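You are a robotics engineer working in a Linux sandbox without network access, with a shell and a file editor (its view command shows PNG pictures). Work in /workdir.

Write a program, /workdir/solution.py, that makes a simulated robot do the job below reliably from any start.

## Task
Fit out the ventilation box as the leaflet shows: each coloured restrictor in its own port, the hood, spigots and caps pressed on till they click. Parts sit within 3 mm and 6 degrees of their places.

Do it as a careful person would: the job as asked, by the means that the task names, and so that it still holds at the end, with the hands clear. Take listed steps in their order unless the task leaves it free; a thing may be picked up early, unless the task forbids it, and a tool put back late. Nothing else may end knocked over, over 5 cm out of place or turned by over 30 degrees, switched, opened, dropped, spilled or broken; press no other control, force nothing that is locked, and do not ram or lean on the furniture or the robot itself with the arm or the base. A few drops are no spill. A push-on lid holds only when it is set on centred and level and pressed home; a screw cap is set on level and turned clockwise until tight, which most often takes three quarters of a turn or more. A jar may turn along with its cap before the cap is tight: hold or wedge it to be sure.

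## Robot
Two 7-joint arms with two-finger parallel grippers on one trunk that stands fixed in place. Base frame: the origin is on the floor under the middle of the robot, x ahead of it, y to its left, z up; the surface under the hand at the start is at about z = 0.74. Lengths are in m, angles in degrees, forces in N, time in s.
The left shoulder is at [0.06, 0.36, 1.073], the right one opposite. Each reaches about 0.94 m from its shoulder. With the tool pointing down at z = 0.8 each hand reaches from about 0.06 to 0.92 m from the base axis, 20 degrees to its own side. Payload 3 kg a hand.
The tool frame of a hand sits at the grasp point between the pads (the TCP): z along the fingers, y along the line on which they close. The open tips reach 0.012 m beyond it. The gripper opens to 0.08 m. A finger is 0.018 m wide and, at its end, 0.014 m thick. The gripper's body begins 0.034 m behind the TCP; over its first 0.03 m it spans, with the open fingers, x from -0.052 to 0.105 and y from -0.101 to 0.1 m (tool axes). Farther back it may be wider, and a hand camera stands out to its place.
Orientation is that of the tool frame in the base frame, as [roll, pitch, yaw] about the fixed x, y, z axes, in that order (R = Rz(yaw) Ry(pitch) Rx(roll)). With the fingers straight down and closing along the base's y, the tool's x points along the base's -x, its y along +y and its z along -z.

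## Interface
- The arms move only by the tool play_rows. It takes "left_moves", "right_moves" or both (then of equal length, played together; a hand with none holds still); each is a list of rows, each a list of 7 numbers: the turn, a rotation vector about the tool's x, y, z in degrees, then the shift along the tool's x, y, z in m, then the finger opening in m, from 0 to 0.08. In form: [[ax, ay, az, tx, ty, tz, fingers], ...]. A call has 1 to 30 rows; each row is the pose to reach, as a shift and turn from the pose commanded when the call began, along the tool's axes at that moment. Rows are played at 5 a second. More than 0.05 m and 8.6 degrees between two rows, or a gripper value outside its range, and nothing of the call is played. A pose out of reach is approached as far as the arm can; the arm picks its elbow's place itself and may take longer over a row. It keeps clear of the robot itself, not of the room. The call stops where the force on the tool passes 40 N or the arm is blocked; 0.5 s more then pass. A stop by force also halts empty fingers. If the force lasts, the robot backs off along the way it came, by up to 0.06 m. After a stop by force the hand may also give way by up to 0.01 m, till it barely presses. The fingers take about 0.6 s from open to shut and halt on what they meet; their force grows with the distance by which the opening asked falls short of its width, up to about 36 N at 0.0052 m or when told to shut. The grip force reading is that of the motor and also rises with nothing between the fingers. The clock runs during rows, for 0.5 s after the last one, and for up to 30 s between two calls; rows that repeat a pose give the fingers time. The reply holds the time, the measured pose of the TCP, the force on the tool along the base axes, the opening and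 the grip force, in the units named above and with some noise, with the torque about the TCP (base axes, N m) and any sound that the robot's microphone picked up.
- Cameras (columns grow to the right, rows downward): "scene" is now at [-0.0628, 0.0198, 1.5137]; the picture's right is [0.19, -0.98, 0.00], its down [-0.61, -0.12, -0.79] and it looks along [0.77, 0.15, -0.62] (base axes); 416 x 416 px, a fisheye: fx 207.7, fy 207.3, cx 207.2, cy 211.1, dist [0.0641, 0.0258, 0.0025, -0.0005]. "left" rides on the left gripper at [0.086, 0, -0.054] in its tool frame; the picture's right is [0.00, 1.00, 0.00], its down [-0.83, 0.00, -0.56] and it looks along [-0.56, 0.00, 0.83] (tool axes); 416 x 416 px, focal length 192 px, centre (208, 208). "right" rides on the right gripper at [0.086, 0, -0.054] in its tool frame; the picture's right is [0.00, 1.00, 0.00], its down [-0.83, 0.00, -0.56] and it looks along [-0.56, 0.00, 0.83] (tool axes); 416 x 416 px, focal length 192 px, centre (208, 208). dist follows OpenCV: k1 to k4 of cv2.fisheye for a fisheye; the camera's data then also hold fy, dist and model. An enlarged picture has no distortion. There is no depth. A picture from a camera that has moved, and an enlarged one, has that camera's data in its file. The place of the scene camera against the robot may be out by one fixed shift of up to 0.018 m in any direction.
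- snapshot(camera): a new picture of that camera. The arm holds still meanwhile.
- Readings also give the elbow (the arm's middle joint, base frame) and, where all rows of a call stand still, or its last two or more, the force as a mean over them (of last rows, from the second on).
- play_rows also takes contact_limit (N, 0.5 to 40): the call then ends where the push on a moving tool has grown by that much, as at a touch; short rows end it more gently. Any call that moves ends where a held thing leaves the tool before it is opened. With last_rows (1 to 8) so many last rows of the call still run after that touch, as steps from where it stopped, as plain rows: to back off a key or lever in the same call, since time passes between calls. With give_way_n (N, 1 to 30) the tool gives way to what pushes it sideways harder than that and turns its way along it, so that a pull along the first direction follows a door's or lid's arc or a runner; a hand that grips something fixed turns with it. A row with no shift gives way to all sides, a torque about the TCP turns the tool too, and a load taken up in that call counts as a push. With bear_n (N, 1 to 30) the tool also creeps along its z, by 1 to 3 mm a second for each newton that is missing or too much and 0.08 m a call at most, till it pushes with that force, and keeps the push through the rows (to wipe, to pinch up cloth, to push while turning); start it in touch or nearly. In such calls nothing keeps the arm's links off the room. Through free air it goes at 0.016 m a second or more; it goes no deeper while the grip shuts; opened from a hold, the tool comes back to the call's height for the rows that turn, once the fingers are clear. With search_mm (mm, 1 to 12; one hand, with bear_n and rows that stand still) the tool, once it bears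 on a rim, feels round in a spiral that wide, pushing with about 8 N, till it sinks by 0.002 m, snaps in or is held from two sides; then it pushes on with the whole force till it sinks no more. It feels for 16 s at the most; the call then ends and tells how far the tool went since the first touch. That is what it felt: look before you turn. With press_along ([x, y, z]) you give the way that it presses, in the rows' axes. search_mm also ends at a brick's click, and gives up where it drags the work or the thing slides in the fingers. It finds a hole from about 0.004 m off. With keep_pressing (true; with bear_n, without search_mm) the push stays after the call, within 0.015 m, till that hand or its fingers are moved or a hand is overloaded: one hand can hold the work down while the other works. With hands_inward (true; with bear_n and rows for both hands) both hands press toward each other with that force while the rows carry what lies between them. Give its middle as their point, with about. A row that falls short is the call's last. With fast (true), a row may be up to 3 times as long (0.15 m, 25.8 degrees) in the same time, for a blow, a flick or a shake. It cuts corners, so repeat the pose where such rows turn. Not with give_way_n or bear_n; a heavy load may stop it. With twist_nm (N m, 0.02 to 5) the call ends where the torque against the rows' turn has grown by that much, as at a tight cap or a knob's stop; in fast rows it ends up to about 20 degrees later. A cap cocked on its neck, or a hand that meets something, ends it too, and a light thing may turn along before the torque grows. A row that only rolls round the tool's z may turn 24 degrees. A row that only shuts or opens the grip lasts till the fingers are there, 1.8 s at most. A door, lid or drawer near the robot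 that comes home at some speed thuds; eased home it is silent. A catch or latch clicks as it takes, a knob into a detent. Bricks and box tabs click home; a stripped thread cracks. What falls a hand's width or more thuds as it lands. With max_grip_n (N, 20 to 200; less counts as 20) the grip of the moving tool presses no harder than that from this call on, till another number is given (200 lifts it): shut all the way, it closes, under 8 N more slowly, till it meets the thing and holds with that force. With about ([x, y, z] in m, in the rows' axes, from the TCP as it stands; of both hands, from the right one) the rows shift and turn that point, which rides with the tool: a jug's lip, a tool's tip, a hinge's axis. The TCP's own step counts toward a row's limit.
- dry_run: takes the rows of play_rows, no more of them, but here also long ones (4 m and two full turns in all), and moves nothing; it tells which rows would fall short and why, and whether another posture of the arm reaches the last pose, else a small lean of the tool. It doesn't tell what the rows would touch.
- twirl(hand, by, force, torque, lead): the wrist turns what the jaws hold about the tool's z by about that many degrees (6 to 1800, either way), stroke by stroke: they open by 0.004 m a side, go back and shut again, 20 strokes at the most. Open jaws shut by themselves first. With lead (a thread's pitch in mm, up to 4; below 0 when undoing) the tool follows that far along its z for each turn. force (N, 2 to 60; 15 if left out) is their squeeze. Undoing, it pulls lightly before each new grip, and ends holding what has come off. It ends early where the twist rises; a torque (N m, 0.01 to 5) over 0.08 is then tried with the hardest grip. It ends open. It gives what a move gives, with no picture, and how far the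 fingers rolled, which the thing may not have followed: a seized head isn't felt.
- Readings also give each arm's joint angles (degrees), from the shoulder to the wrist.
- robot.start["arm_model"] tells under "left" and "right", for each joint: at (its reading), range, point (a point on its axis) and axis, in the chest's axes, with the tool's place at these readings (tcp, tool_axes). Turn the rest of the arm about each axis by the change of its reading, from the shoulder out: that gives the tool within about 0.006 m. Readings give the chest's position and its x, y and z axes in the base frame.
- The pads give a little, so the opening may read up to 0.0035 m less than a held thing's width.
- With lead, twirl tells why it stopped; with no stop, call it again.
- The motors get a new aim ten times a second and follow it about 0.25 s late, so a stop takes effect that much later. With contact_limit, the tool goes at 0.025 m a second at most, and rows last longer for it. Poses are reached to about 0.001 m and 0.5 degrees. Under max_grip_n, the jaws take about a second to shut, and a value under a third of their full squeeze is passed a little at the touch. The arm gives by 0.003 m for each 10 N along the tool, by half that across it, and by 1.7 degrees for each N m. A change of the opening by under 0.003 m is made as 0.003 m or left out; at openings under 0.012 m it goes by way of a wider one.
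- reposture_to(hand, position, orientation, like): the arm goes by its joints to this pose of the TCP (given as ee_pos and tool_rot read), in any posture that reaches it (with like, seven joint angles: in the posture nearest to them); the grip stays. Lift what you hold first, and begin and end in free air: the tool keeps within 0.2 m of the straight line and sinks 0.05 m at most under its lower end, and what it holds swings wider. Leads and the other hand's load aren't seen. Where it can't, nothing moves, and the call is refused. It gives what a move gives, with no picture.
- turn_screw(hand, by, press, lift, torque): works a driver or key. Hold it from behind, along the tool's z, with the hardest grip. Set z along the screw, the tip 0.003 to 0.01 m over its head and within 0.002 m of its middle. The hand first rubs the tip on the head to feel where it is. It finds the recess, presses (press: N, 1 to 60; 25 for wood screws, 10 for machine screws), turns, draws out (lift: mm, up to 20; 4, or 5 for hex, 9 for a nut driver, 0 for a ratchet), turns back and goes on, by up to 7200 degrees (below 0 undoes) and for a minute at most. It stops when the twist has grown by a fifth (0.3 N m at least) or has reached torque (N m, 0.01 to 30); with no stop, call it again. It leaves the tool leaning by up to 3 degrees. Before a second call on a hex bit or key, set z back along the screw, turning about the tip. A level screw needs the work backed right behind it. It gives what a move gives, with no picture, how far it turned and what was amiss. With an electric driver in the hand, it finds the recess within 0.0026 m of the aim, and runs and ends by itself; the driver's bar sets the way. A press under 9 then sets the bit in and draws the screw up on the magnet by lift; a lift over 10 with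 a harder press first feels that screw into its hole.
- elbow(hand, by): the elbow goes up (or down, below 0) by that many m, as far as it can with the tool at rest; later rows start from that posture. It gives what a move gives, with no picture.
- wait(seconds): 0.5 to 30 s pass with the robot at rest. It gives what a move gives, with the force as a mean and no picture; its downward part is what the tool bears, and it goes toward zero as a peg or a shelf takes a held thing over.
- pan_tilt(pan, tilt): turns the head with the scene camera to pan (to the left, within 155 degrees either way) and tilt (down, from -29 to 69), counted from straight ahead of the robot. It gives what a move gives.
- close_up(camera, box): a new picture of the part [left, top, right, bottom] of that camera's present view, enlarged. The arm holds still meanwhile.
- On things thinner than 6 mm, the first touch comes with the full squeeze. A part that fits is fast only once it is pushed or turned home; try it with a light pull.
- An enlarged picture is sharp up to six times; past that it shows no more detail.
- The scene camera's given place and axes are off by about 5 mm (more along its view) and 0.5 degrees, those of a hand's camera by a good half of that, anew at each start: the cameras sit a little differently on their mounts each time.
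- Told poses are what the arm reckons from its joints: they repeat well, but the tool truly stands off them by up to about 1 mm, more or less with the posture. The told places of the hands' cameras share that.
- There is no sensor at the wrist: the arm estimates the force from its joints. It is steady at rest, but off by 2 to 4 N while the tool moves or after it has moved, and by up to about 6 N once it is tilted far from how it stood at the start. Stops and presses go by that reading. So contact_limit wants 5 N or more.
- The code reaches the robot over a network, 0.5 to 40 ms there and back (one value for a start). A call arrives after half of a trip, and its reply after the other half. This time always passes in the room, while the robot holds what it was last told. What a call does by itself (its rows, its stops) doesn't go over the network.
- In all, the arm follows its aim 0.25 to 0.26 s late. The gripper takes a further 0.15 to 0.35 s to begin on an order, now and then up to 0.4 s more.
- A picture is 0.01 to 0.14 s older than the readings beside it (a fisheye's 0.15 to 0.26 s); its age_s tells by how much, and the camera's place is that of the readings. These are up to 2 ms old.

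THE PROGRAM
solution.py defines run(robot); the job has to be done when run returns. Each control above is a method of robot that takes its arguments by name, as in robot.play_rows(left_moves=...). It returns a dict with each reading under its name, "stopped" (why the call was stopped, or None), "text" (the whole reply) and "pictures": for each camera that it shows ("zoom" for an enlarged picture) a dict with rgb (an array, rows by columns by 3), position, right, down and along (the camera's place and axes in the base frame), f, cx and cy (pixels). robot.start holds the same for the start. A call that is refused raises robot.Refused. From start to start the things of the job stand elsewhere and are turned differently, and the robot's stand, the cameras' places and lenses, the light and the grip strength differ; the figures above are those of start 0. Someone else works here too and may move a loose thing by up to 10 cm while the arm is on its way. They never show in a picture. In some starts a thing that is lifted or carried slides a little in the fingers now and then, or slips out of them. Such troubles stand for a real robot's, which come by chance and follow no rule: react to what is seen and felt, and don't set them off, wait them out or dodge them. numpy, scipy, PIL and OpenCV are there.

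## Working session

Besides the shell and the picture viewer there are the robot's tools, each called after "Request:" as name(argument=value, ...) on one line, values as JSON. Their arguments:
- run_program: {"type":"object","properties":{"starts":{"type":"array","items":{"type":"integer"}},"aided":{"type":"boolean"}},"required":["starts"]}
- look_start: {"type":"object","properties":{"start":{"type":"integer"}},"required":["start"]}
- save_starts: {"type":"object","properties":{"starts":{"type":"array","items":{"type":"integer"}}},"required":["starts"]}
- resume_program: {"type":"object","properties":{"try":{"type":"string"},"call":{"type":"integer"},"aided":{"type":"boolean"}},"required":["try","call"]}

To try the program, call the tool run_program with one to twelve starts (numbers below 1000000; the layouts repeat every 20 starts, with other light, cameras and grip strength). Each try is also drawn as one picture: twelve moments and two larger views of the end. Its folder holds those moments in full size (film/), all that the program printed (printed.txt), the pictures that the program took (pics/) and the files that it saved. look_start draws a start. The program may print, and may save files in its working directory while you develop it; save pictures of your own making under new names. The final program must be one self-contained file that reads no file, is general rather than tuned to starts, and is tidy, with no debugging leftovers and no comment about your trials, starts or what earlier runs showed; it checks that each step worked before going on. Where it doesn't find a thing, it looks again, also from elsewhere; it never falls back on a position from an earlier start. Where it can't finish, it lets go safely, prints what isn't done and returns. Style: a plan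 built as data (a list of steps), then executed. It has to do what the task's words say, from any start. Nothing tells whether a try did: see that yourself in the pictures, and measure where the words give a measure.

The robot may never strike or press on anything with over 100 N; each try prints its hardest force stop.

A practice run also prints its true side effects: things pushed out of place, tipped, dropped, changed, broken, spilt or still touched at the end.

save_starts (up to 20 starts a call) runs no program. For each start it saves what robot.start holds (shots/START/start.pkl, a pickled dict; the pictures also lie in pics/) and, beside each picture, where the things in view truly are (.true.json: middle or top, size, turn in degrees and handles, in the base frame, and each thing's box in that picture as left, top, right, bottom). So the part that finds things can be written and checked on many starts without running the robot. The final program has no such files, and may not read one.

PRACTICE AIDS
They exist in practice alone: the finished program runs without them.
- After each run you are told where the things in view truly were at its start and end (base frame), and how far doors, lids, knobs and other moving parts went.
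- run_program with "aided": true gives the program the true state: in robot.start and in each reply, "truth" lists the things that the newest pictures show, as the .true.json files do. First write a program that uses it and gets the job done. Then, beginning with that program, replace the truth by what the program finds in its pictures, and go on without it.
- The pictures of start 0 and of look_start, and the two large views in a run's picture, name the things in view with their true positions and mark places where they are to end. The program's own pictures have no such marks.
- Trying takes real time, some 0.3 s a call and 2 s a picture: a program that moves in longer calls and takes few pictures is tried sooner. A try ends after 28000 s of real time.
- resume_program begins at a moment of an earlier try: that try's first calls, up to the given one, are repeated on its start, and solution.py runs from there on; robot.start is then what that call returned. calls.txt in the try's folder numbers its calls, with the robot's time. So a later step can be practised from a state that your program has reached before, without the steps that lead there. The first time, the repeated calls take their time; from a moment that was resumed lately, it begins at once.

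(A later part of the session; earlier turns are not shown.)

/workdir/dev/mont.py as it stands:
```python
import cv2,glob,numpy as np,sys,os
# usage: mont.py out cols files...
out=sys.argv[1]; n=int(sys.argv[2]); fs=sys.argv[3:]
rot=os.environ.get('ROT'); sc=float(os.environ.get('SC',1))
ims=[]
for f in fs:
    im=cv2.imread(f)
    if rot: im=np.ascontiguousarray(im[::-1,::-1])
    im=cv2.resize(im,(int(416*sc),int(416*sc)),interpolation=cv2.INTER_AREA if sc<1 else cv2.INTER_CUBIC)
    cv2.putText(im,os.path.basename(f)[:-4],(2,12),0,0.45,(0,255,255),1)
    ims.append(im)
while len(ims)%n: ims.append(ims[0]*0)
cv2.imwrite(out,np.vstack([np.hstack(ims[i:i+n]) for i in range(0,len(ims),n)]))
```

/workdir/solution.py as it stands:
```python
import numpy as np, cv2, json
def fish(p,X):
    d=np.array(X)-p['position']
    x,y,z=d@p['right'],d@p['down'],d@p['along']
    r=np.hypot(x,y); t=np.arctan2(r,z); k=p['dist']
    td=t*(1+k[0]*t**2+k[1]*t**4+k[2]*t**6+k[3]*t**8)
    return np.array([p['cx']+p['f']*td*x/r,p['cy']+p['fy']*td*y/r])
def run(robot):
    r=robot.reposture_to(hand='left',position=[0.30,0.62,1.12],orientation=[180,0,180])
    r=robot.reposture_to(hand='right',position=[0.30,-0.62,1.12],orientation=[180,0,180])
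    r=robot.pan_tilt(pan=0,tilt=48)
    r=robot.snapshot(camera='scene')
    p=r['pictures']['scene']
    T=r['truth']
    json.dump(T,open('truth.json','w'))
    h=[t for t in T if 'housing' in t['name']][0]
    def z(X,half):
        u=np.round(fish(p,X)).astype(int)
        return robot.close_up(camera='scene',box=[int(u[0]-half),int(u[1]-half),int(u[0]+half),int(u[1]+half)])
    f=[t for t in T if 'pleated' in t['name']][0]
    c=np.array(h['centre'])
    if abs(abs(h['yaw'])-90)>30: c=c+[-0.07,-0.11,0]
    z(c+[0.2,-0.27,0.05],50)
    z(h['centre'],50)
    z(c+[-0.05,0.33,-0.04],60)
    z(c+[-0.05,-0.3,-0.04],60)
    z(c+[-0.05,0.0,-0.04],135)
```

Request:
run_program(starts=[0,1,2,3,4,5,6,7,11,15], aided=true)

```text
start 0: the program ran to its end; ended at 5 s after 9 calls; force stops 0; side effects: none; picture: runs/005_start0/film.png
truly, at the start (base frame, m): air distribution housing middle [0.712, 0.119, 0.793], turned -91.0 degrees; pleated filter middle [0.71, 0.369, 0.785], turned -91.0 degrees; green flow restrictor middle [0.559, 0.193, 0.76], turned 100.0 degrees; yellow flow restrictor middle [0.512, 0.032, 0.76], turned 12.0 degrees; red flow restrictor middle [0.583, 0.022, 0.76], turned -1.0 degrees; yellow flow restrictor middle [0.561, 0.101, 0.76], turned -91.0 degrees; blue duct seal middle [0.653, -0.2, 0.754], turned -91.0 degrees; blue duct seal middle [0.652, -0.285, 0.754], turned -91.0 degrees; blue duct seal middle [0.743, -0.201, 0.754], turned -91.0 degrees; blue duct seal middle [0.746, -0.297, 0.754], turned -101.0 degrees; orange filter hood middle [0.734, 0.501, 0.759], turned -121.0 degrees; black duct spigot middle [0.55, -0.059, 0.774], turned 158.0 degrees; black duct spigot middle [0.563, -0.199, 0.774],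 turned -91.0 degrees; black duct spigot middle [0.505, -0.312, 0.772], turned 130.0 degrees; black duct spigot middle [0.772, -0.109, 0.774], turned -63.0 degrees; white blanking cap middle [0.556, 0.337, 0.757], turned -100.0 degrees
truly, at the end (base frame, m): air distribution housing middle [0.712, 0.119, 0.793], turned -91.0 degrees; pleated filter middle [0.71, 0.369, 0.785], turned -91.0 degrees; green flow restrictor middle [0.559, 0.193, 0.76], turned 100.0 degrees; yellow flow restrictor middle [0.512, 0.032, 0.76], turned 12.0 degrees; red flow restrictor middle [0.583, 0.022, 0.76], turned -1.0 degrees; yellow flow restrictor middle [0.561, 0.101, 0.76], turned -91.0 degrees; blue duct seal middle [0.653, -0.2, 0.754], turned -91.0 degrees; blue duct seal middle [0.652, -0.285, 0.754], turned -91.0 degrees; blue duct seal middle [0.743, -0.201, 0.754], turned -91.0 degrees; blue duct seal middle [0.746, -0.297, 0.754], turned -101.0 degrees; orange filter hood middle [0.734, 0.501, 0.759], turned -121.0 degrees; black duct spigot middle [0.55, -0.059, 0.774], turned 158.0 degrees; black duct spigot middle [0.563, -0.199, 0.774], turned -91.0 degrees; black duct spigot middle [0.505, -0.312, 0.772], turned 130.0 degrees; black duct spigot middle [0.772, -0.109, 0.774], turned -63.0 degrees; white blanking cap middle [0.556, 0.337, 0.757], turned -100.0 degrees

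start 1: the program ran to its end; ended at 5 s after 9 calls; force stops 0; side effects: none; picture: runs/005_start1/film.png
truly, at the start (base frame, m): air distribution housing middle [0.632, -0.043, 0.793], turned -88.0 degrees; pleated filter middle [0.619, 0.207, 0.785], turned -88.0 degrees; green flow restrictor middle [0.444, 0.004, 0.76], turned 110.0 degrees; yellow flow restrictor middle [0.477, 0.184, 0.76], turned -112.0 degrees; red flow restrictor middle [0.435, 0.081, 0.76], turned 48.0 degrees; yellow flow restrictor middle [0.46, -0.092, 0.76], turned -177.0 degrees; blue duct seal middle [0.464, -0.189, 0.754], turned 158.0 degrees; blue duct seal middle [0.596, -0.377, 0.754], turned 164.0 degrees; blue duct seal middle [0.677, -0.362, 0.754], turned -88.0 degrees; blue duct seal middle [0.604, -0.464, 0.754], turned 91.0 degrees; orange filter hood middle [0.658, 0.263, 0.759], turned 78.0 degrees; black duct spigot middle [0.53, -0.275, 0.774], turned -3.0 degrees; black duct spigot middle [0.712, -0.456, 0.774], turned -170.0 degrees; black duct spigot middle [0.463, -0.467, 0.774], turned -76.0 degrees; black duct spigot middle [0.662, -0.283, 0.774], turned -15.0 degrees; white blanking cap middle [0.467, 0.358, 0.757], turned -149.0 degrees
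truly, at the end (base frame, m): air distribution housing middle [0.632, -0.043, 0.793], turned -88.0 degrees; pleated filter middle [0.619, 0.207, 0.785], turned -88.0 degrees; green flow restrictor middle [0.444, 0.004, 0.76], turned 110.0 degrees; yellow flow restrictor middle [0.477, 0.184, 0.76], turned -112.0 degrees; red flow restrictor middle [0.435, 0.081, 0.76], turned 48.0 degrees; yellow flow restrictor middle [0.46, -0.092, 0.76], turned -177.0 degrees; blue duct seal middle [0.464, -0.189, 0.754], turned 158.0 degrees; blue duct seal middle [0.596, -0.377, 0.754], turned 164.0 degrees; blue duct seal middle [0.677, -0.362, 0.754], turned -88.0 degrees; blue duct seal middle [0.604, -0.464, 0.754], turned 91.0 degrees; orange filter hood middle [0.658, 0.263, 0.759], turned 78.0 degrees; black duct spigot middle [0.53, -0.275, 0.774], turned -3.0 degrees; black duct spigot middle [0.712, -0.456, 0.774], turned -170.0 degrees; black duct spigot middle [0.463, -0.467, 0.774], turned -76.0 degrees; black duct spigot middle [0.662, -0.283, 0.774], turned -15.0 degrees; white blanking cap middle [0.467, 0.358, 0.757], turned -149.0 degrees

start 2: the program ran to its end; ended at 6 s after 9 calls; force stops 0; side effects: none; picture: runs/005_start2/film.png
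truly, at the start (base frame, m): air distribution housing middle [0.612, 0.183, 0.793], turned -90.0 degrees; pleated filter middle [0.605, 0.432, 0.785], turned -90.0 degrees; green flow restrictor middle [0.455, 0.177, 0.76], turned -10.0 degrees; yellow flow restrictor middle [0.658, -0.027, 0.76], turned 92.0 degrees; red flow restrictor middle [0.435, 0.288, 0.76], turned -73.0 degrees; yellow flow restrictor middle [0.415, 0.104, 0.76], turned 89.0 degrees; blue duct seal middle [0.542, -0.17, 0.754], turned 94.0 degrees; blue duct seal middle [0.55, -0.256, 0.754], turned 11.0 degrees; blue duct seal middle [0.634, -0.118, 0.754], turned 179.0 degrees; blue duct seal middle [0.642, -0.266, 0.754], turned 69.0 degrees; orange filter hood middle [0.601, 0.527, 0.759], turned 77.0 degrees; black duct spigot middle [0.42, -0.001, 0.774], turned -23.0 degrees; black duct spigot middle [0.468, -0.138, 0.774], turned -90.0 degrees; black duct spigot middle [0.459, -0.21, 0.774], turned 89.0 degrees; black duct spigot middle [0.558, -0.053, 0.774], turned -90.0 degrees; white blanking cap middle [0.47, 0.364, 0.757], turned 95.0 degrees
truly, at the end (base frame, m): air distribution housing middle [0.612, 0.183, 0.793], turned -90.0 degrees; pleated filter middle [0.605, 0.432, 0.785], turned -90.0 degrees; green flow restrictor middle [0.455, 0.177, 0.76], turned -10.0 degrees; yellow flow restrictor middle [0.658, -0.027, 0.76], turned 92.0 degrees; red flow restrictor middle [0.435, 0.288, 0.76], turned -73.0 degrees; yellow flow restrictor middle [0.415, 0.104, 0.76], turned 89.0 degrees; blue duct seal middle [0.542, -0.17, 0.754], turned 94.0 degrees; blue duct seal middle [0.55, -0.256, 0.754], turned 11.0 degrees; blue duct seal middle [0.634, -0.118, 0.754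], turned 179.0 degrees; blue duct seal middle [0.642, -0.266, 0.754], turned 69.0 degrees; orange filter hood middle [0.601, 0.527, 0.759], turned 77.0 degrees; black duct spigot middle [0.42, -0.001, 0.774], turned -23.0 degrees; black duct spigot middle [0.468, -0.138, 0.774], turned -90.0 degrees; black duct spigot middle [0.459, -0.21, 0.774], turned 89.0 degrees; black duct spigot middle [0.558, -0.053, 0.774], turned -90.0 degrees; white blanking cap middle [0.47, 0.364, 0.757], turned 95.0 degrees

start 3: the program ran to its end; ended at 5 s after 9 calls; force stops 0; side effects: none; picture: runs/005_start3/film.png
truly, at the start (base frame, m): air distribution housing middle [0.782, 0.245, 0.793], turned -175.0 degrees; pleated filter middle [0.651, 0.378, 0.785], turned -89.0 degrees; green flow restrictor middle [0.495, 0.257, 0.76], turned -84.0 degrees; yellow flow restrictor middle [0.473, 0.105, 0.76], turned -168.0 degrees; red flow restrictor middle [0.665, 0.511, 0.76], turned 17.0 degrees; yellow flow restrictor middle [0.476, 0.177, 0.76], turned -106.0 degrees; blue duct seal middle [0.503, 0.012, 0.754], turned -82.0 degrees; blue duct seal middle [0.579, -0.333, 0.752], turned 108.0 degrees; blue duct seal middle [0.686, 0.024, 0.754], turned 173.0 degrees; blue duct seal middle [0.735, -0.299, 0.754], turned -71.0 degrees; orange filter hood middle [0.554, 0.449, 0.759], turned 120.0 degrees; black duct spigot middle [0.499, -0.11, 0.774], turned -124.0 degrees; black duct spigot middle [0.524, -0.195, 0.774], turned -89.0 degrees; black duct spigot middle [0.476, -0.284, 0.774], turned -6.0 degrees; black duct spigot middle [0.666, -0.093, 0.774], turned -92.0 degrees; white blanking cap middle [0.512, 0.354, 0.757], turned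 -89.0 degrees
truly, at the end (base frame, m): air distribution housing middle [0.782, 0.245, 0.793], turned -175.0 degrees; pleated filter middle [0.651, 0.378, 0.785], turned -89.0 degrees; green flow restrictor middle [0.495, 0.257, 0.76], turned -84.0 degrees; yellow flow restrictor middle [0.473, 0.105, 0.76], turned -168.0 degrees; red flow restrictor middle [0.665, 0.511, 0.76], turned 17.0 degrees; yellow flow restrictor middle [0.476, 0.177, 0.76], turned -106.0 degrees; blue duct seal middle [0.503, 0.012, 0.754], turned -82.0 degrees; blue duct seal middle [0.579, -0.333, 0.752], turned 108.0 degrees; blue duct seal middle [0.686, 0.024, 0.754], turned 173.0 degrees; blue duct seal middle [0.735, -0.299, 0.754], turned -71.0 degrees; orange filter hood middle [0.554, 0.449, 0.759], turned 120.0 degrees; black duct spigot middle [0.499, -0.11, 0.774], turned -124.0 degrees; black duct spigot middle [0.524, -0.195, 0.774], turned -89.0 degrees; black duct spigot middle [0.476, -0.284, 0.774], turned -6.0 degrees; black duct spigot middle [0.666, -0.093, 0.774], turned -92.0 degrees; white blanking cap middle [0.512, 0.354, 0.757], turned -89.0 degrees

start 4: the program ran to its end; ended at 5 s after 9 calls; force stops 0; side effects: none; picture: runs/005_start4/film.png
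truly, at the start (base frame, m): air distribution housing middle [0.576, -0.039, 0.793], turned -92.0 degrees; pleated filter middle [0.582, 0.211, 0.785], turned -92.0 degrees; green flow restrictor middle [0.387, -0.187, 0.76], turned -124.0 degrees; yellow flow restrictor middle [0.422, -0.127, 0.76], turned -92.0 degrees; red flow restrictor middle [0.405, 0.113, 0.76], turned -32.0 degrees; yellow flow restrictor middle [0.399, -0.064, 0.76], turned -65.0 degrees; blue duct seal middle [0.508, -0.356, 0.754], turned -92.0 degrees; blue duct seal middle [0.504, -0.441, 0.754], turned -92.0 degrees; blue duct seal middle [0.581, -0.372, 0.754], turned 179.0 degrees; blue duct seal middle [0.594, -0.445, 0.754], turned -92.0 degrees; orange filter hood middle [0.412, 0.318, 0.759], turned -159.0 degrees; black duct spigot middle [0.612, -0.276, 0.774], turned 108.0 degrees; black duct spigot middle [0.418, -0.352, 0.774], turned -92.0 degrees; black duct spigot middle [0.376, -0.484, 0.773], turned 30.0 degrees; black duct spigot middle [0.511, -0.271, 0.774], turned -92.0 degrees; white blanking cap middle [0.546, 0.297, 0.757], turned 10.0 degrees
truly, at the end (base frame, m): air distribution housing middle [0.576, -0.039, 0.793], turned -92.0 degrees; pleated filter middle [0.582, 0.211, 0.785], turned -92.0 degrees; green flow restrictor middle [0.387, -0.187, 0.76], turned -124.0 degrees; yellow flow restrictor middle [0.422, -0.127, 0.76], turned -92.0 degrees; red flow restrictor middle [0.405, 0.113, 0.76], turned -32.0 degrees; yellow flow restrictor middle [0.399, -0.064, 0.76], turned -65.0 degrees; blue duct seal middle [0.508, -0.356, 0.754], turned -92.0 degrees; blue duct seal middle [0.504, -0.441, 0.754], turned -92.0 degrees; blue duct seal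 middle [0.581, -0.372, 0.754], turned 179.0 degrees; blue duct seal middle [0.594, -0.445, 0.754], turned -92.0 degrees; orange filter hood middle [0.412, 0.318, 0.759], turned -159.0 degrees; black duct spigot middle [0.612, -0.276, 0.774], turned 108.0 degrees; black duct spigot middle [0.418, -0.352, 0.774], turned -92.0 degrees; black duct spigot middle [0.376, -0.484, 0.773], turned 30.0 degrees; black duct spigot middle [0.511, -0.271, 0.774], turned -92.0 degrees; white blanking cap middle [0.546, 0.297, 0.757], turned 10.0 degrees

start 5: the program ran to its end; ended at 6 s after 9 calls; force stops 0; side effects: none; picture: runs/005_start5/film.png
truly, at the start (base frame, m): air distribution housing middle [0.722, 0.08, 0.793], turned -91.0 degrees; pleated filter middle [0.721, 0.33, 0.785], turned -91.0 degrees; green flow restrictor middle [0.573, 0.137, 0.76], turned -91.0 degrees; yellow flow restrictor middle [0.52, 0.123, 0.76], turned 89.0 degrees; red flow restrictor middle [0.553, 0.231, 0.76], turned 1.0 degrees; yellow flow restrictor middle [0.541, 0.067, 0.76], turned 3.0 degrees; blue duct seal middle [0.662, -0.263, 0.754], turned -68.0 degrees; blue duct seal middle [0.654, -0.37, 0.753], turned 179.0 degrees; blue duct seal middle [0.749, -0.161, 0.754], turned 10.0 degrees; blue duct seal middle [0.748, -0.364, 0.754], turned -51.0 degrees; orange filter hood middle [0.707, 0.398, 0.759], turned 75.0 degrees; black duct spigot middle [0.539, -0.096, 0.774], turned 1.0 degrees; black duct spigot middle [0.527, -0.211, 0.774], turned -88.0 degrees; black duct spigot middle [0.526, -0.334, 0.774], turned 33.0 degrees; black duct spigot middle [0.664, -0.154, 0.774], turned -91.0 degrees; white blanking cap middle [0.539,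 0.305, 0.757], turned 172.0 degrees
truly, at the end (base frame, m): air distribution housing middle [0.722, 0.08, 0.793], turned -91.0 degrees; pleated filter middle [0.721, 0.33, 0.785], turned -91.0 degrees; green flow restrictor middle [0.573, 0.137, 0.76], turned -91.0 degrees; yellow flow restrictor middle [0.52, 0.123, 0.76], turned 89.0 degrees; red flow restrictor middle [0.553, 0.231, 0.76], turned 1.0 degrees; yellow flow restrictor middle [0.541, 0.067, 0.76], turned 3.0 degrees; blue duct seal middle [0.662, -0.263, 0.754], turned -68.0 degrees; blue duct seal middle [0.654, -0.37, 0.753], turned 179.0 degrees; blue duct seal middle [0.749, -0.161, 0.754], turned 10.0 degrees; blue duct seal middle [0.748, -0.364, 0.754], turned -51.0 degrees; orange filter hood middle [0.707, 0.398, 0.759], turned 75.0 degrees; black duct spigot middle [0.539, -0.096, 0.774], turned 1.0 degrees; black duct spigot middle [0.527, -0.211, 0.774], turned -88.0 degrees; black duct spigot middle [0.526, -0.334, 0.774], turned 33.0 degrees; black duct spigot middle [0.664, -0.154, 0.774], turned -91.0 degrees; white blanking cap middle [0.539, 0.305, 0.757], turned 172.0 degrees

start 6: the program ran to its end; ended at 6 s after 9 calls; force stops 0; side effects: none; picture: runs/005_start6/film.png
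truly, at the start (base frame, m): air distribution housing middle [0.631, 0.075, 0.793], turned -92.0 degrees; pleated filter middle [0.633, 0.325, 0.785], turned -92.0 degrees; green flow restrictor middle [0.482, 0.117, 0.76], turned 67.0 degrees; yellow flow restrictor middle [0.485, -0.028, 0.76], turned 2.0 degrees; red flow restrictor middle [0.43, 0.188, 0.76], turned -20.0 degrees; yellow flow restrictor middle [0.494, 0.031, 0.76], turned -95.0 degrees; blue duct seal middle [0.567, -0.243, 0.754], turned -92.0 degrees; blue duct seal middle [0.565, -0.328, 0.754], turned -92.0 degrees; blue duct seal middle [0.659, -0.166, 0.754], turned -114.0 degrees; blue duct seal middle [0.655, -0.33, 0.754], turned -92.0 degrees; orange filter hood middle [0.592, 0.438, 0.759], turned -33.0 degrees; black duct spigot middle [0.443, -0.114, 0.774], turned -79.0 degrees; black duct spigot middle [0.443, -0.245, 0.774], turned -20.0 degrees; black duct spigot middle [0.459, -0.348, 0.774], turned 90.0 degrees; black duct spigot middle [0.569, -0.158, 0.774], turned -92.0 degrees; white blanking cap middle [0.444, 0.275, 0.757], turned 88.0 degrees
truly, at the end (base frame, m): air distribution housing middle [0.631, 0.075, 0.793], turned -92.0 degrees; pleated filter middle [0.633, 0.325, 0.785], turned -92.0 degrees; green flow restrictor middle [0.482, 0.117, 0.76], turned 67.0 degrees; yellow flow restrictor middle [0.485, -0.028, 0.76], turned 2.0 degrees; red flow restrictor middle [0.43, 0.188, 0.76], turned -20.0 degrees; yellow flow restrictor middle [0.494, 0.031, 0.76], turned -95.0 degrees; blue duct seal middle [0.567, -0.243, 0.754], turned -92.0 degrees; blue duct seal middle [0.565, -0.328, 0.754], turned -92.0 degrees; blue duct seal middle [0.659, -0.166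, 0.754], turned -114.0 degrees; blue duct seal middle [0.655, -0.33, 0.754], turned -92.0 degrees; orange filter hood middle [0.592, 0.438, 0.759], turned -33.0 degrees; black duct spigot middle [0.443, -0.114, 0.774], turned -79.0 degrees; black duct spigot middle [0.443, -0.245, 0.774], turned -20.0 degrees; black duct spigot middle [0.459, -0.348, 0.774], turned 90.0 degrees; black duct spigot middle [0.569, -0.158, 0.774], turned -92.0 degrees; white blanking cap middle [0.444, 0.275, 0.757], turned 88.0 degrees

start 7: the program ran to its end; ended at 5 s after 9 calls; force stops 0; side effects: none; picture: runs/005_start7/film.png
truly, at the start (base frame, m): air distribution housing middle [0.498, 0.13, 0.793], turned -90.0 degrees; pleated filter middle [0.492, 0.38, 0.785], turned -90.0 degrees; green flow restrictor middle [0.338, 0.186, 0.76], turned -36.0 degrees; yellow flow restrictor middle [0.334, 0.046, 0.76], turned 104.0 degrees; red flow restrictor middle [0.348, 0.259, 0.76], turned -90.0 degrees; yellow flow restrictor middle [0.348, 0.109, 0.76], turned -90.0 degrees; blue duct seal middle [0.445, -0.191, 0.754], turned -90.0 degrees; blue duct seal middle [0.453, -0.313, 0.754], turned 119.0 degrees; blue duct seal middle [0.553, -0.133, 0.754], turned 38.0 degrees; blue duct seal middle [0.541, -0.301, 0.754], turned -177.0 degrees; orange filter hood middle [0.342, 0.413, 0.759], turned 26.0 degrees; black duct spigot middle [0.318, -0.039, 0.774], turned 167.0 degrees; black duct spigot middle [0.351, -0.162, 0.774], turned 56.0 degrees; black duct spigot middle [0.302, -0.308, 0.772], turned -151.0 degrees; black duct spigot middle [0.445, -0.106, 0.774], turned -90.0 degrees; white blanking cap middle [0.432, 0.548, 0.756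], turned -105.0 degrees
truly, at the end (base frame, m): air distribution housing middle [0.498, 0.13, 0.793], turned -90.0 degrees; pleated filter middle [0.492, 0.38, 0.785], turned -90.0 degrees; green flow restrictor middle [0.338, 0.186, 0.76], turned -36.0 degrees; yellow flow restrictor middle [0.334, 0.046, 0.76], turned 104.0 degrees; red flow restrictor middle [0.348, 0.259, 0.76], turned -90.0 degrees; yellow flow restrictor middle [0.348, 0.109, 0.76], turned -90.0 degrees; blue duct seal middle [0.445, -0.191, 0.754], turned -90.0 degrees; blue duct seal middle [0.453, -0.313, 0.754], turned 119.0 degrees; blue duct seal middle [0.553, -0.133, 0.754], turned 38.0 degrees; blue duct seal middle [0.541, -0.301, 0.754], turned -177.0 degrees; orange filter hood middle [0.342, 0.413, 0.759], turned 26.0 degrees; black duct spigot middle [0.318, -0.039, 0.774], turned 167.0 degrees; black duct spigot middle [0.351, -0.162, 0.774], turned 56.0 degrees; black duct spigot middle [0.302, -0.308, 0.772], turned -151.0 degrees; black duct spigot middle [0.445, -0.106, 0.774], turned -90.0 degrees; white blanking cap middle [0.432, 0.548, 0.756], turned -105.0 degrees

start 11: the program ran to its end; ended at 6 s after 9 calls; force stops 0; side effects: none; picture: runs/005_start11/film.png
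truly, at the start (base frame, m): air distribution housing middle [0.656, 0.209, 0.793], turned -5.0 degrees; pleated filter middle [0.589, 0.363, 0.785], turned -93.0 degrees; green flow restrictor middle [0.497, 0.453, 0.76], turned 83.0 degrees; yellow flow restrictor middle [0.408, 0.008, 0.76], turned 14.0 degrees; red flow restrictor middle [0.437, 0.251, 0.76], turned -93.0 degrees; yellow flow restrictor middle [0.436, 0.071, 0.76], turned -159.0 degrees; blue duct seal middle [0.508, -0.204, 0.754], turned -93.0 degrees; blue duct seal middle [0.504, -0.289, 0.754], turned -93.0 degrees; blue duct seal middle [0.625, -0.185, 0.754], turned -81.0 degrees; blue duct seal middle [0.581, -0.279, 0.754], turned -90.0 degrees; orange filter hood middle [0.654, 0.513, 0.759], turned 72.0 degrees; black duct spigot middle [0.388, -0.074, 0.774], turned -119.0 degrees; black duct spigot middle [0.418, -0.199, 0.774], turned -93.0 degrees; black duct spigot middle [0.385, -0.339, 0.771], turned 138.0 degrees; black duct spigot middle [0.486, -0.113, 0.774], turned 132.0 degrees; white blanking cap middle [0.422, 0.353, 0.757], turned -160.0 degrees
truly, at the end (base frame, m): air distribution housing middle [0.656, 0.209, 0.793], turned -5.0 degrees; pleated filter middle [0.589, 0.363, 0.785], turned -93.0 degrees; green flow restrictor middle [0.497, 0.453, 0.76], turned 83.0 degrees; yellow flow restrictor middle [0.408, 0.008, 0.76], turned 14.0 degrees; red flow restrictor middle [0.437, 0.251, 0.76], turned -93.0 degrees; yellow flow restrictor middle [0.436, 0.071, 0.76], turned -159.0 degrees; blue duct seal middle [0.508, -0.204, 0.754], turned -93.0 degrees; blue duct seal middle [0.504, -0.289, 0.754], turned -93.0 degrees; blue duct seal middle [0.625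, -0.185, 0.754], turned -81.0 degrees; blue duct seal middle [0.581, -0.279, 0.754], turned -90.0 degrees; orange filter hood middle [0.654, 0.513, 0.759], turned 72.0 degrees; black duct spigot middle [0.388, -0.074, 0.774], turned -119.0 degrees; black duct spigot middle [0.418, -0.199, 0.774], turned -93.0 degrees; black duct spigot middle [0.385, -0.339, 0.771], turned 138.0 degrees; black duct spigot middle [0.486, -0.113, 0.774], turned 132.0 degrees; white blanking cap middle [0.422, 0.353, 0.757], turned -160.0 degrees

start 15: the program ran to its end; ended at 6 s after 9 calls; force stops 0; side effects: none; picture: runs/005_start15/film.png
truly, at the start (base frame, m): air distribution housing middle [0.713, 0.253, 0.793], turned 3.0 degrees; pleated filter middle [0.593, 0.388, 0.785], turned -92.0 degrees; green flow restrictor middle [0.417, -0.043, 0.76], turned -27.0 degrees; yellow flow restrictor middle [0.656, 0.047, 0.76], turned -122.0 degrees; red flow restrictor middle [0.408, 0.212, 0.76], turned -175.0 degrees; yellow flow restrictor middle [0.403, 0.121, 0.76], turned 171.0 degrees; blue duct seal middle [0.611, -0.155, 0.754], turned -95.0 degrees; blue duct seal middle [0.524, -0.284, 0.754], turned 70.0 degrees; blue duct seal middle [0.548, 0.094, 0.754], turned -3.0 degrees; blue duct seal middle [0.623, -0.312, 0.754], turned -39.0 degrees; orange filter hood middle [0.669, 0.441, 0.759], turned 73.0 degrees; black duct spigot middle [0.535, -0.093, 0.774], turned 178.0 degrees; black duct spigot middle [0.434, -0.177, 0.774], turned -92.0 degrees; black duct spigot middle [0.399, -0.309, 0.773], turned 29.0 degrees; black duct spigot middle [0.55, -0.018, 0.774], turned -2.0 degrees; white blanking cap middle [0.525, 0.55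, 0.757], turned 132.0 degrees
truly, at the end (base frame, m): air distribution housing middle [0.713, 0.253, 0.793], turned 3.0 degrees; pleated filter middle [0.593, 0.388, 0.785], turned -92.0 degrees; green flow restrictor middle [0.417, -0.043, 0.76], turned -27.0 degrees; yellow flow restrictor middle [0.656, 0.047, 0.76], turned -122.0 degrees; red flow restrictor middle [0.408, 0.212, 0.76], turned -175.0 degrees; yellow flow restrictor middle [0.403, 0.121, 0.76], turned 171.0 degrees; blue duct seal middle [0.611, -0.155, 0.754], turned -95.0 degrees; blue duct seal middle [0.524, -0.284, 0.754], turned 70.0 degrees; blue duct seal middle [0.548, 0.094, 0.754], turned -3.0 degrees; blue duct seal middle [0.623, -0.312, 0.754], turned -39.0 degrees; orange filter hood middle [0.669, 0.441, 0.759], turned 73.0 degrees; black duct spigot middle [0.535, -0.093, 0.774], turned 178.0 degrees; black duct spigot middle [0.434, -0.177, 0.774], turned -92.0 degrees; black duct spigot middle [0.399, -0.309, 0.773], turned 29.0 degrees; black duct spigot middle [0.55, -0.018, 0.774], turned -2.0 degrees; white blanking cap middle [0.525, 0.55, 0.757], turned 132.0 degrees
```

```bash
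cd /workdir; ls runs/005_start0/pics | tr '\n' ' '; python - <<'E'
import cv2,glob,numpy as np
rows=[]
for s in [0,1,2,3,4,5,6,7,11,15]:
    fs=sorted(glob.glob(f'runs/005_start{s}/pics/*zoom.png'))
    rows.append(np.hstack([cv2.imread(f) for f in fs[:2]]))
g=np.vstack([np.hstack(rows[i:i+2]) for i in range(0,10,2)])
cv2.imwrite('/tmp/a.png',g)
E
```

```text
000_left.json 000_left.png 000_right.json 000_right.png 000_scene.json 000_scene.png 005_scene.json 005_scene.png 006_zoom.json 006_zoom.png 007_zoom.json 007_zoom.png 008_zoom.json 008_zoom.png 009_zoom.json 009_zoom.png 010_zoom.json 010_zoom.png 
```

View /tmp/a.png

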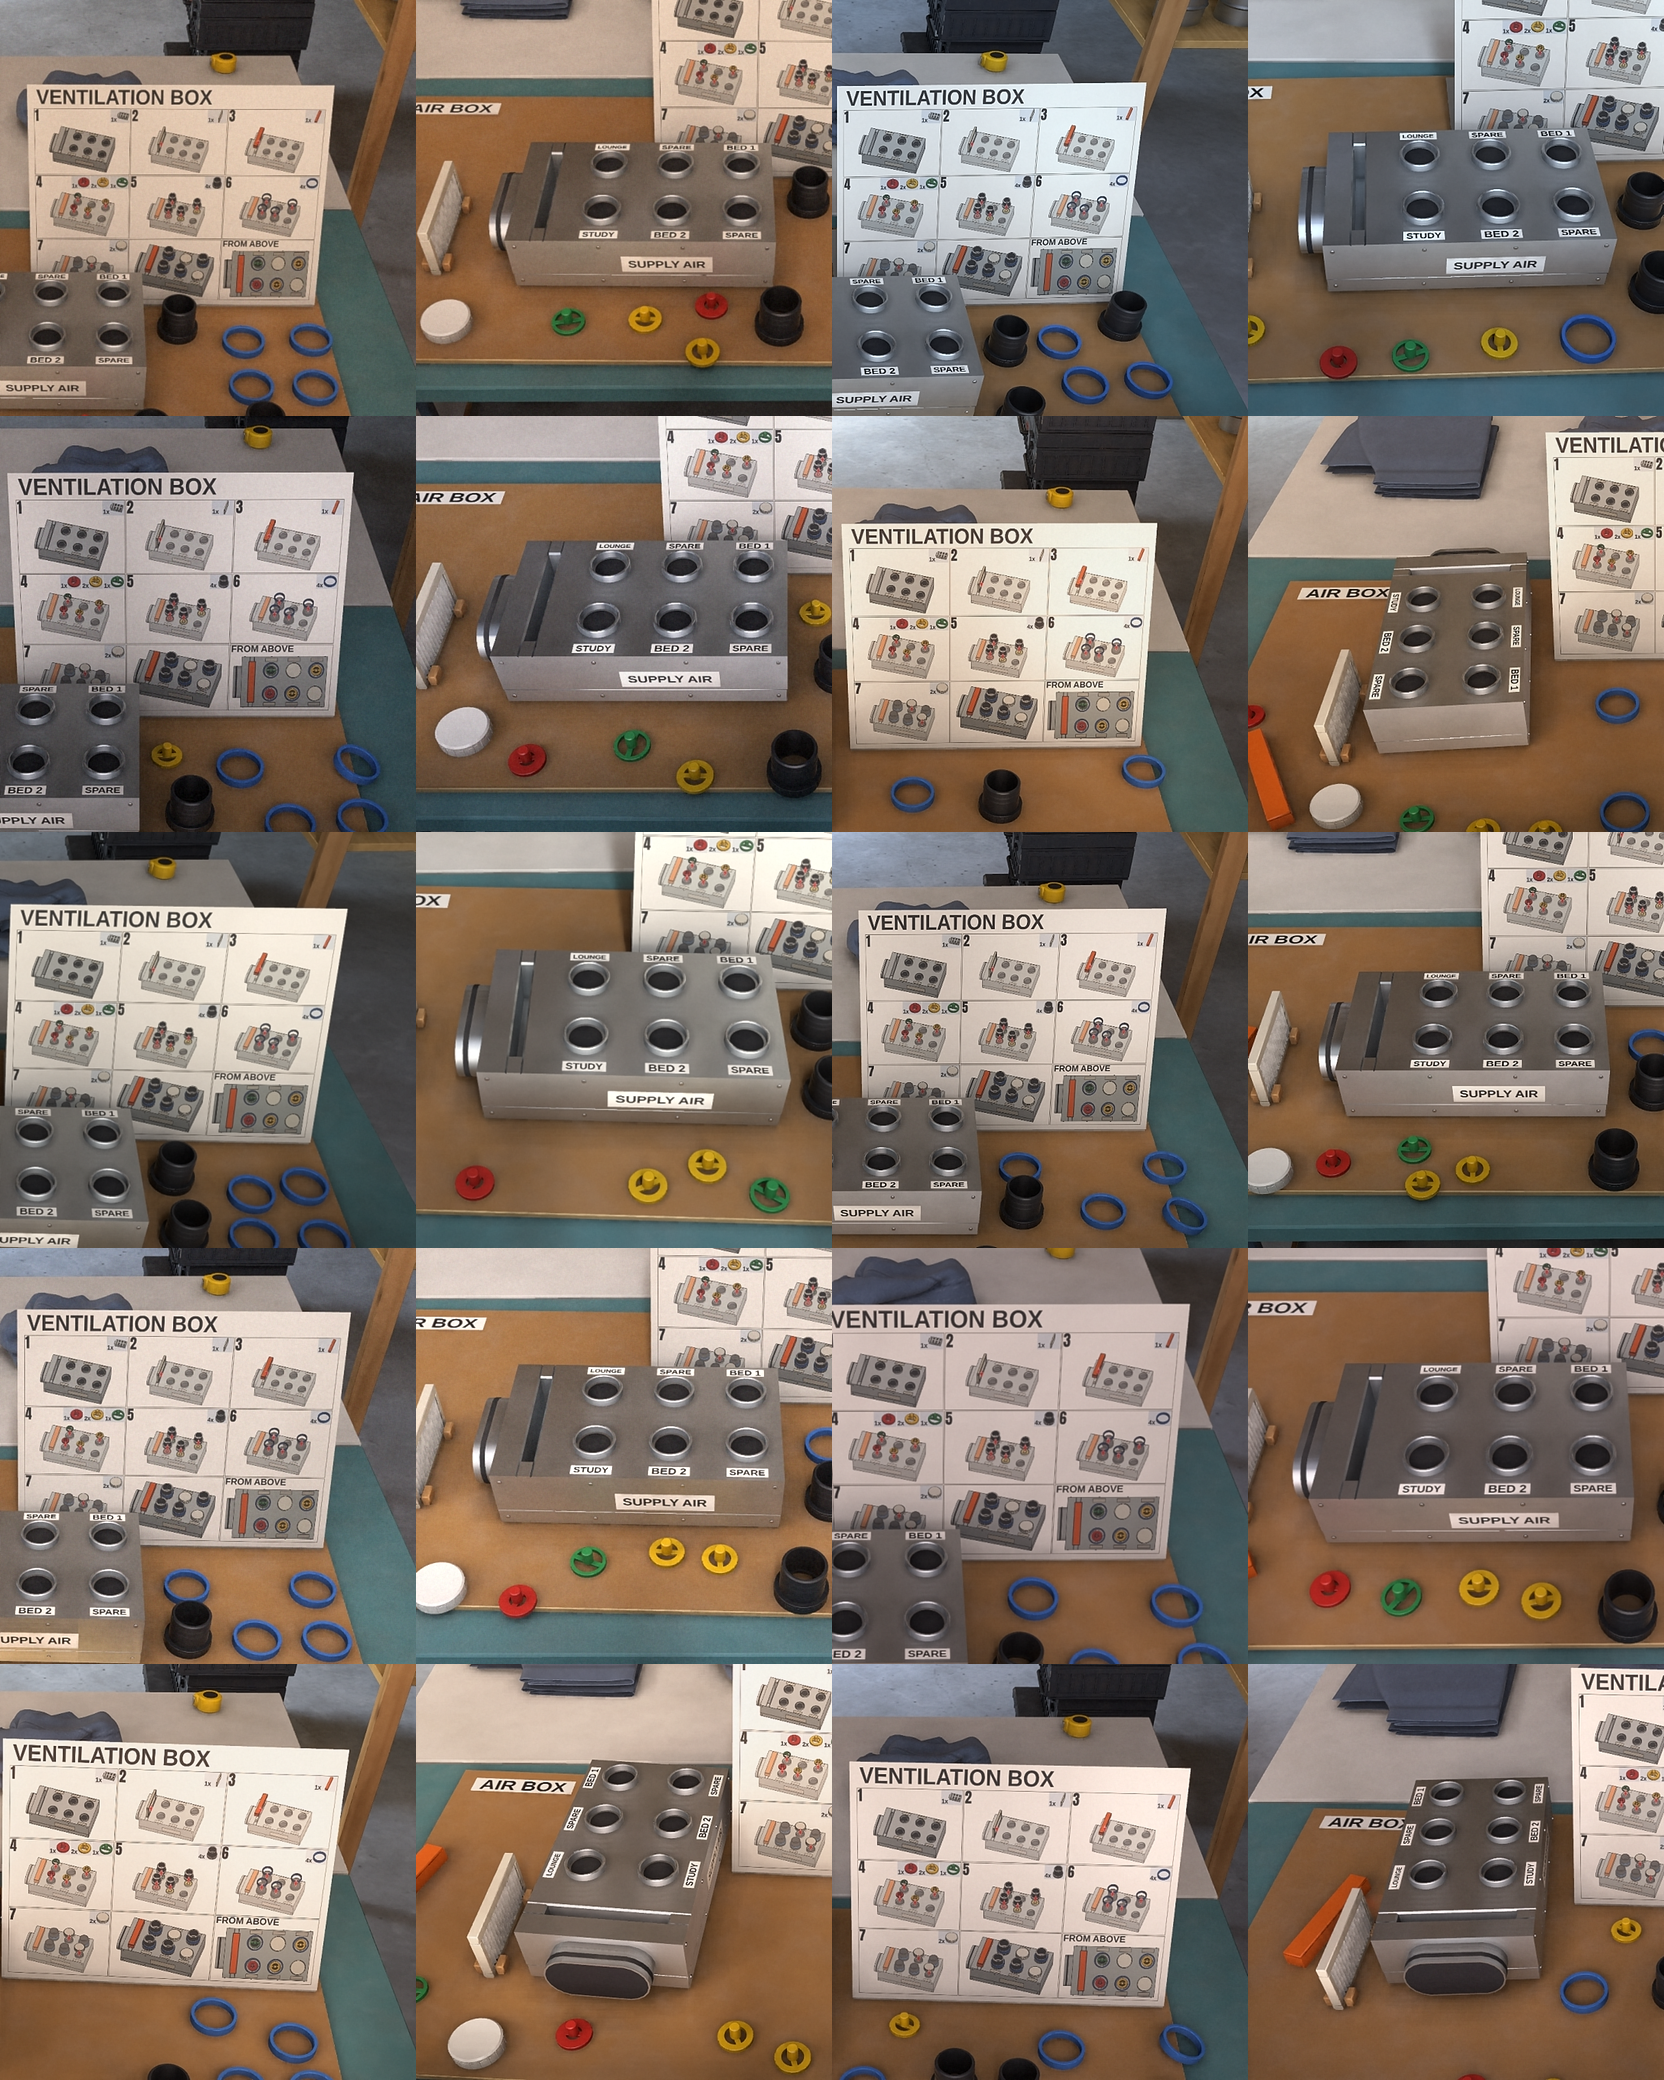

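```bash
cd /workdir; cat > dev/base.py <<'E'
import numpy as np, cv2, json
from scipy.spatial.transform import Rotation as Ro
DOWN=np.diag([-1.,1,-1])
CAM=np.array([0.086,0,-0.054])
def Rz(a): return Ro.from_euler('z',a,degrees=True).as_matrix()
def Ry(a): return Ro.from_euler('y',a,degrees=True).as_matrix()
def tool(yaw=0,pitch=0): return Rz(yaw)@Ry(-pitch)@DOWN
def rpy(R): return Ro.from_matrix(R).as_euler('xyz',degrees=True).tolist()
def proj(p,X):
    d=np.array(X)-p['position']
    return np.array([p['cx']+p['f']*d@p['right']/(d@p['along']),p['cy']+p['f']*d@p['down']/(d@p['along'])])
def zoom(robot,cam,p,X,half):
    u=proj(p,X); u=np.clip(u,half,416-half)
    return robot.close_up(camera=cam,box=[int(u[0]-half),int(u[1]-half),int(u[0]-half)+2*half,int(u[1]-half)+2*half])
def view(robot,hand,X,dist,yaw,pitch,halves,off=0):
    """camera at dist from X; ray 'off' degrees from tool z toward -x"""
    R=tool(yaw,pitch); a=np.radians(off); d=R@np.array([-np.sin(a),0,np.cos(a)])
    c=np.array(X)-dist*d; P=c-R@CAM
    r=robot.reposture_to(hand=hand,position=P.tolist(),orientation=rpy(R))
    p=robot.snapshot(camera=hand)['pictures'][hand]
    for h in halves: zoom(robot,hand,p,X,h)
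    return p
E
cat dev/base.py > solution.py; cat >> solution.py <<'E'
def run(robot):
    r=robot.reposture_to(hand='right',position=[0.35,-0.55,1.1],orientation=[180,0,180])
    view(robot,'left',[0.712,0.119,0.83],0.28,0,-34,[],34)
    view(robot,'left',[0.714,0.23,0.83],0.2,0,-20,[104],20)
    view(robot,'left',[0.665,0.16,0.83],0.18,0,-20,[40],20)
    view(robot,'left',[0.665,0.16,0.83],0.25,0,25,[35],34)
    view(robot,'left',[0.559,0.193,0.76],0.25,0,25,[35],34)
    view(robot,'left',[0.556,0.337,0.757],0.25,0,25,[35],34)
    view(robot,'left',[0.71,0.369,0.785],0.3,-90,15,[60],34)
    view(robot,'left',[0.71,0.369,0.785],0.3,60,10,[60],34)
    view(robot,'left',[0.734,0.501,0.759],0.25,30,20,[70],34)
    r=robot.reposture_to(hand='left',position=[0.35,0.55,1.1],orientation=[180,0,180])
    view(robot,'right',[0.563,-0.199,0.774],0.25,0,30,[35],34)
    view(robot,'right',[0.563,-0.199,0.774],0.2,0,-20,[40],20)
    view(robot,'right',[0.652,-0.285,0.754],0.25,60,25,[35],34)
    view(robot,'right',[0.505,-0.312,0.772],0.25,0,30,[35],34)
E
```

```text
(no output)
```

Request:
run_program(starts=[0])

```text
start 0: the program crashed; ended at 3 s after 2 calls; force stops 0; side effects: none; picture: runs/006_start0/film.png
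truly, at the start (base frame, m): air distribution housing middle [0.712, 0.119, 0.793], turned -91.0 degrees; pleated filter middle [0.71, 0.369, 0.785], turned -91.0 degrees; green flow restrictor middle [0.559, 0.193, 0.76], turned 100.0 degrees; yellow flow restrictor middle [0.512, 0.032, 0.76], turned 12.0 degrees; red flow restrictor middle [0.583, 0.022, 0.76], turned -1.0 degrees; yellow flow restrictor middle [0.561, 0.101, 0.76], turned -91.0 degrees; blue duct seal middle [0.653, -0.2, 0.754], turned -91.0 degrees; blue duct seal middle [0.652, -0.285, 0.754], turned -91.0 degrees; blue duct seal middle [0.743, -0.201, 0.754], turned -91.0 degrees; blue duct seal middle [0.746, -0.297, 0.754], turned -101.0 degrees; orange filter hood middle [0.734, 0.501, 0.759], turned -121.0 degrees; black duct spigot middle [0.55, -0.059, 0.774], turned 158.0 degrees; black duct spigot middle [0.563, -0.199, 0.774], turned -91.0 degrees; black duct spigot middle [0.505, -0.312, 0.772], turned 130.0 degrees; black duct spigot middle [0.772, -0.109, 0.774], turned -63.0 degrees; white blanking cap middle [0.556, 0.337, 0.757], turned -100.0 degrees
truly, at the end (base frame, m): air distribution housing middle [0.712, 0.119, 0.793], turned -91.0 degrees; pleated filter middle [0.71, 0.369, 0.785], turned -91.0 degrees; green flow restrictor middle [0.559, 0.193, 0.76], turned 100.0 degrees; yellow flow restrictor middle [0.512, 0.032, 0.76], turned 12.0 degrees; red flow restrictor middle [0.583, 0.022, 0.76], turned -1.0 degrees; yellow flow restrictor middle [0.561, 0.101, 0.76], turned -91.0 degrees; blue duct seal middle [0.653, -0.2, 0.754], turned -91.0 degrees; blue duct seal middle [0.652, -0.285, 0.754], turned -91.0 degrees; blue duct seal middle [0.743, -0.201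, 0.754], turned -91.0 degrees; blue duct seal middle [0.746, -0.297, 0.754], turned -101.0 degrees; orange filter hood middle [0.734, 0.501, 0.759], turned -121.0 degrees; black duct spigot middle [0.55, -0.059, 0.774], turned 158.0 degrees; black duct spigot middle [0.563, -0.199, 0.774], turned -91.0 degrees; black duct spigot middle [0.505, -0.312, 0.772], turned 130.0 degrees; black duct spigot middle [0.772, -0.109, 0.774], turned -63.0 degrees; white blanking cap middle [0.556, 0.337, 0.757], turned -100.0 degrees
Traceback (most recent call last):
  File "solution.py", line 25, in run
    view(robot,'left',[0.712,0.119,0.83],0.28,0,-34,[],34)
    ~~~~^^^^^^^^^^^^^^^^^^^^^^^^^^^^^^^^^^^^^^^^^^^^^^^^^^
  File "solution.py", line 19, in view
    r=robot.reposture_to(hand=hand,position=P.tolist(),orientation=rpy(R))
Refused: it found no way there; nothing moved
```

```bash
cd /workdir; cat dev/base.py > solution.py; cat >> solution.py <<'E'
def run(robot):
    def v(*a):
        try: view(robot,*a)
        except robot.Refused as e: print('refused',a)
    r=robot.reposture_to(hand='right',position=[0.35,-0.55,1.1],orientation=[180,0,180])
    v('left',[0.712,0.119,0.83],0.3,0,0,[135],12)
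    v('left',[0.714,0.23,0.83],0.22,0,0,[90],5)
    v('left',[0.665,0.16,0.83],0.18,0,0,[40],0)
    v('left',[0.665,0.16,0.83],0.25,0,25,[35],34)
    v('left',[0.559,0.193,0.76],0.25,0,25,[35],34)
    v('left',[0.556,0.337,0.757],0.25,0,25,[35],34)
    v('left',[0.71,0.369,0.785],0.3,-90,15,[60],34)
    v('left',[0.71,0.369,0.785],0.3,60,10,[60],34)
    v('left',[0.734,0.501,0.759],0.25,30,20,[70],34)
    r=robot.reposture_to(hand='left',position=[0.35,0.55,1.1],orientation=[180,0,180])
    v('right',[0.563,-0.199,0.774],0.25,0,30,[35],34)
    v('right',[0.563,-0.199,0.774],0.2,0,0,[40],0)
    v('right',[0.652,-0.285,0.754],0.25,60,25,[35],34)
    v('right',[0.505,-0.312,0.772],0.25,0,30,[35],34)
E
```

```text
(no output)
```

Request:
run_program(starts=[0], aided=true)

```text
start 0: the program ran to its end; ended at 42 s after 41 calls; force stops 0; side effects: none; picture: runs/007_start0/film.png
truly, at the start (base frame, m): air distribution housing middle [0.712, 0.119, 0.793], turned -91.0 degrees; pleated filter middle [0.71, 0.369, 0.785], turned -91.0 degrees; green flow restrictor middle [0.559, 0.193, 0.76], turned 100.0 degrees; yellow flow restrictor middle [0.512, 0.032, 0.76], turned 12.0 degrees; red flow restrictor middle [0.583, 0.022, 0.76], turned -1.0 degrees; yellow flow restrictor middle [0.561, 0.101, 0.76], turned -91.0 degrees; blue duct seal middle [0.653, -0.2, 0.754], turned -91.0 degrees; blue duct seal middle [0.652, -0.285, 0.754], turned -91.0 degrees; blue duct seal middle [0.743, -0.201, 0.754], turned -91.0 degrees; blue duct seal middle [0.746, -0.297, 0.754], turned -101.0 degrees; orange filter hood middle [0.734, 0.501, 0.759], turned -121.0 degrees; black duct spigot middle [0.55, -0.059, 0.774], turned 158.0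 degrees; black duct spigot middle [0.563, -0.199, 0.774], turned -91.0 degrees; black duct spigot middle [0.505, -0.312, 0.772], turned 130.0 degrees; black duct spigot middle [0.772, -0.109, 0.774], turned -63.0 degrees; white blanking cap middle [0.556, 0.337, 0.757], turned -100.0 degrees
truly, at the end (base frame, m): air distribution housing middle [0.712, 0.119, 0.793], turned -91.0 degrees; pleated filter middle [0.71, 0.369, 0.785], turned -91.0 degrees; yellow flow restrictor middle [0.512, 0.032, 0.76], turned 12.0 degrees; red flow restrictor middle [0.583, 0.022, 0.76], turned -1.0 degrees; yellow flow restrictor middle [0.561, 0.101, 0.76], turned -91.0 degrees; blue duct seal middle [0.653, -0.2, 0.754], turned -91.0 degrees; blue duct seal middle [0.652, -0.285, 0.754], turned -91.0 degrees; blue duct seal middle [0.743, -0.201, 0.754], turned -91.0 degrees; blue duct seal middle [0.746, -0.297, 0.754], turned -101.0 degrees; orange filter hood middle [0.734, 0.501, 0.759], turned -121.0 degrees; black duct spigot middle [0.55, -0.059, 0.774], turned 158.0 degrees; black duct spigot middle [0.563, -0.199, 0.774], turned -91.0 degrees; black duct spigot middle [0.505, -0.312, 0.772], turned 130.0 degrees; black duct spigot middle [0.772, -0.109, 0.774], turned -63.0 degrees; white blanking cap middle [0.556, 0.337, 0.757], turned -100.0 degrees; white blanking cap middle [0.608, 0.523, 0.757], turned -119.0 degrees
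```

```bash
cd /workdir; d=$(ls -d runs/*_start0 | tail -1); cat $d/printed.txt; ls $d/pics/*zoom.png | wc -l; python dev/mont.py /tmp/a.png 4 $d/pics/*zoom.png
```

```text
13
```

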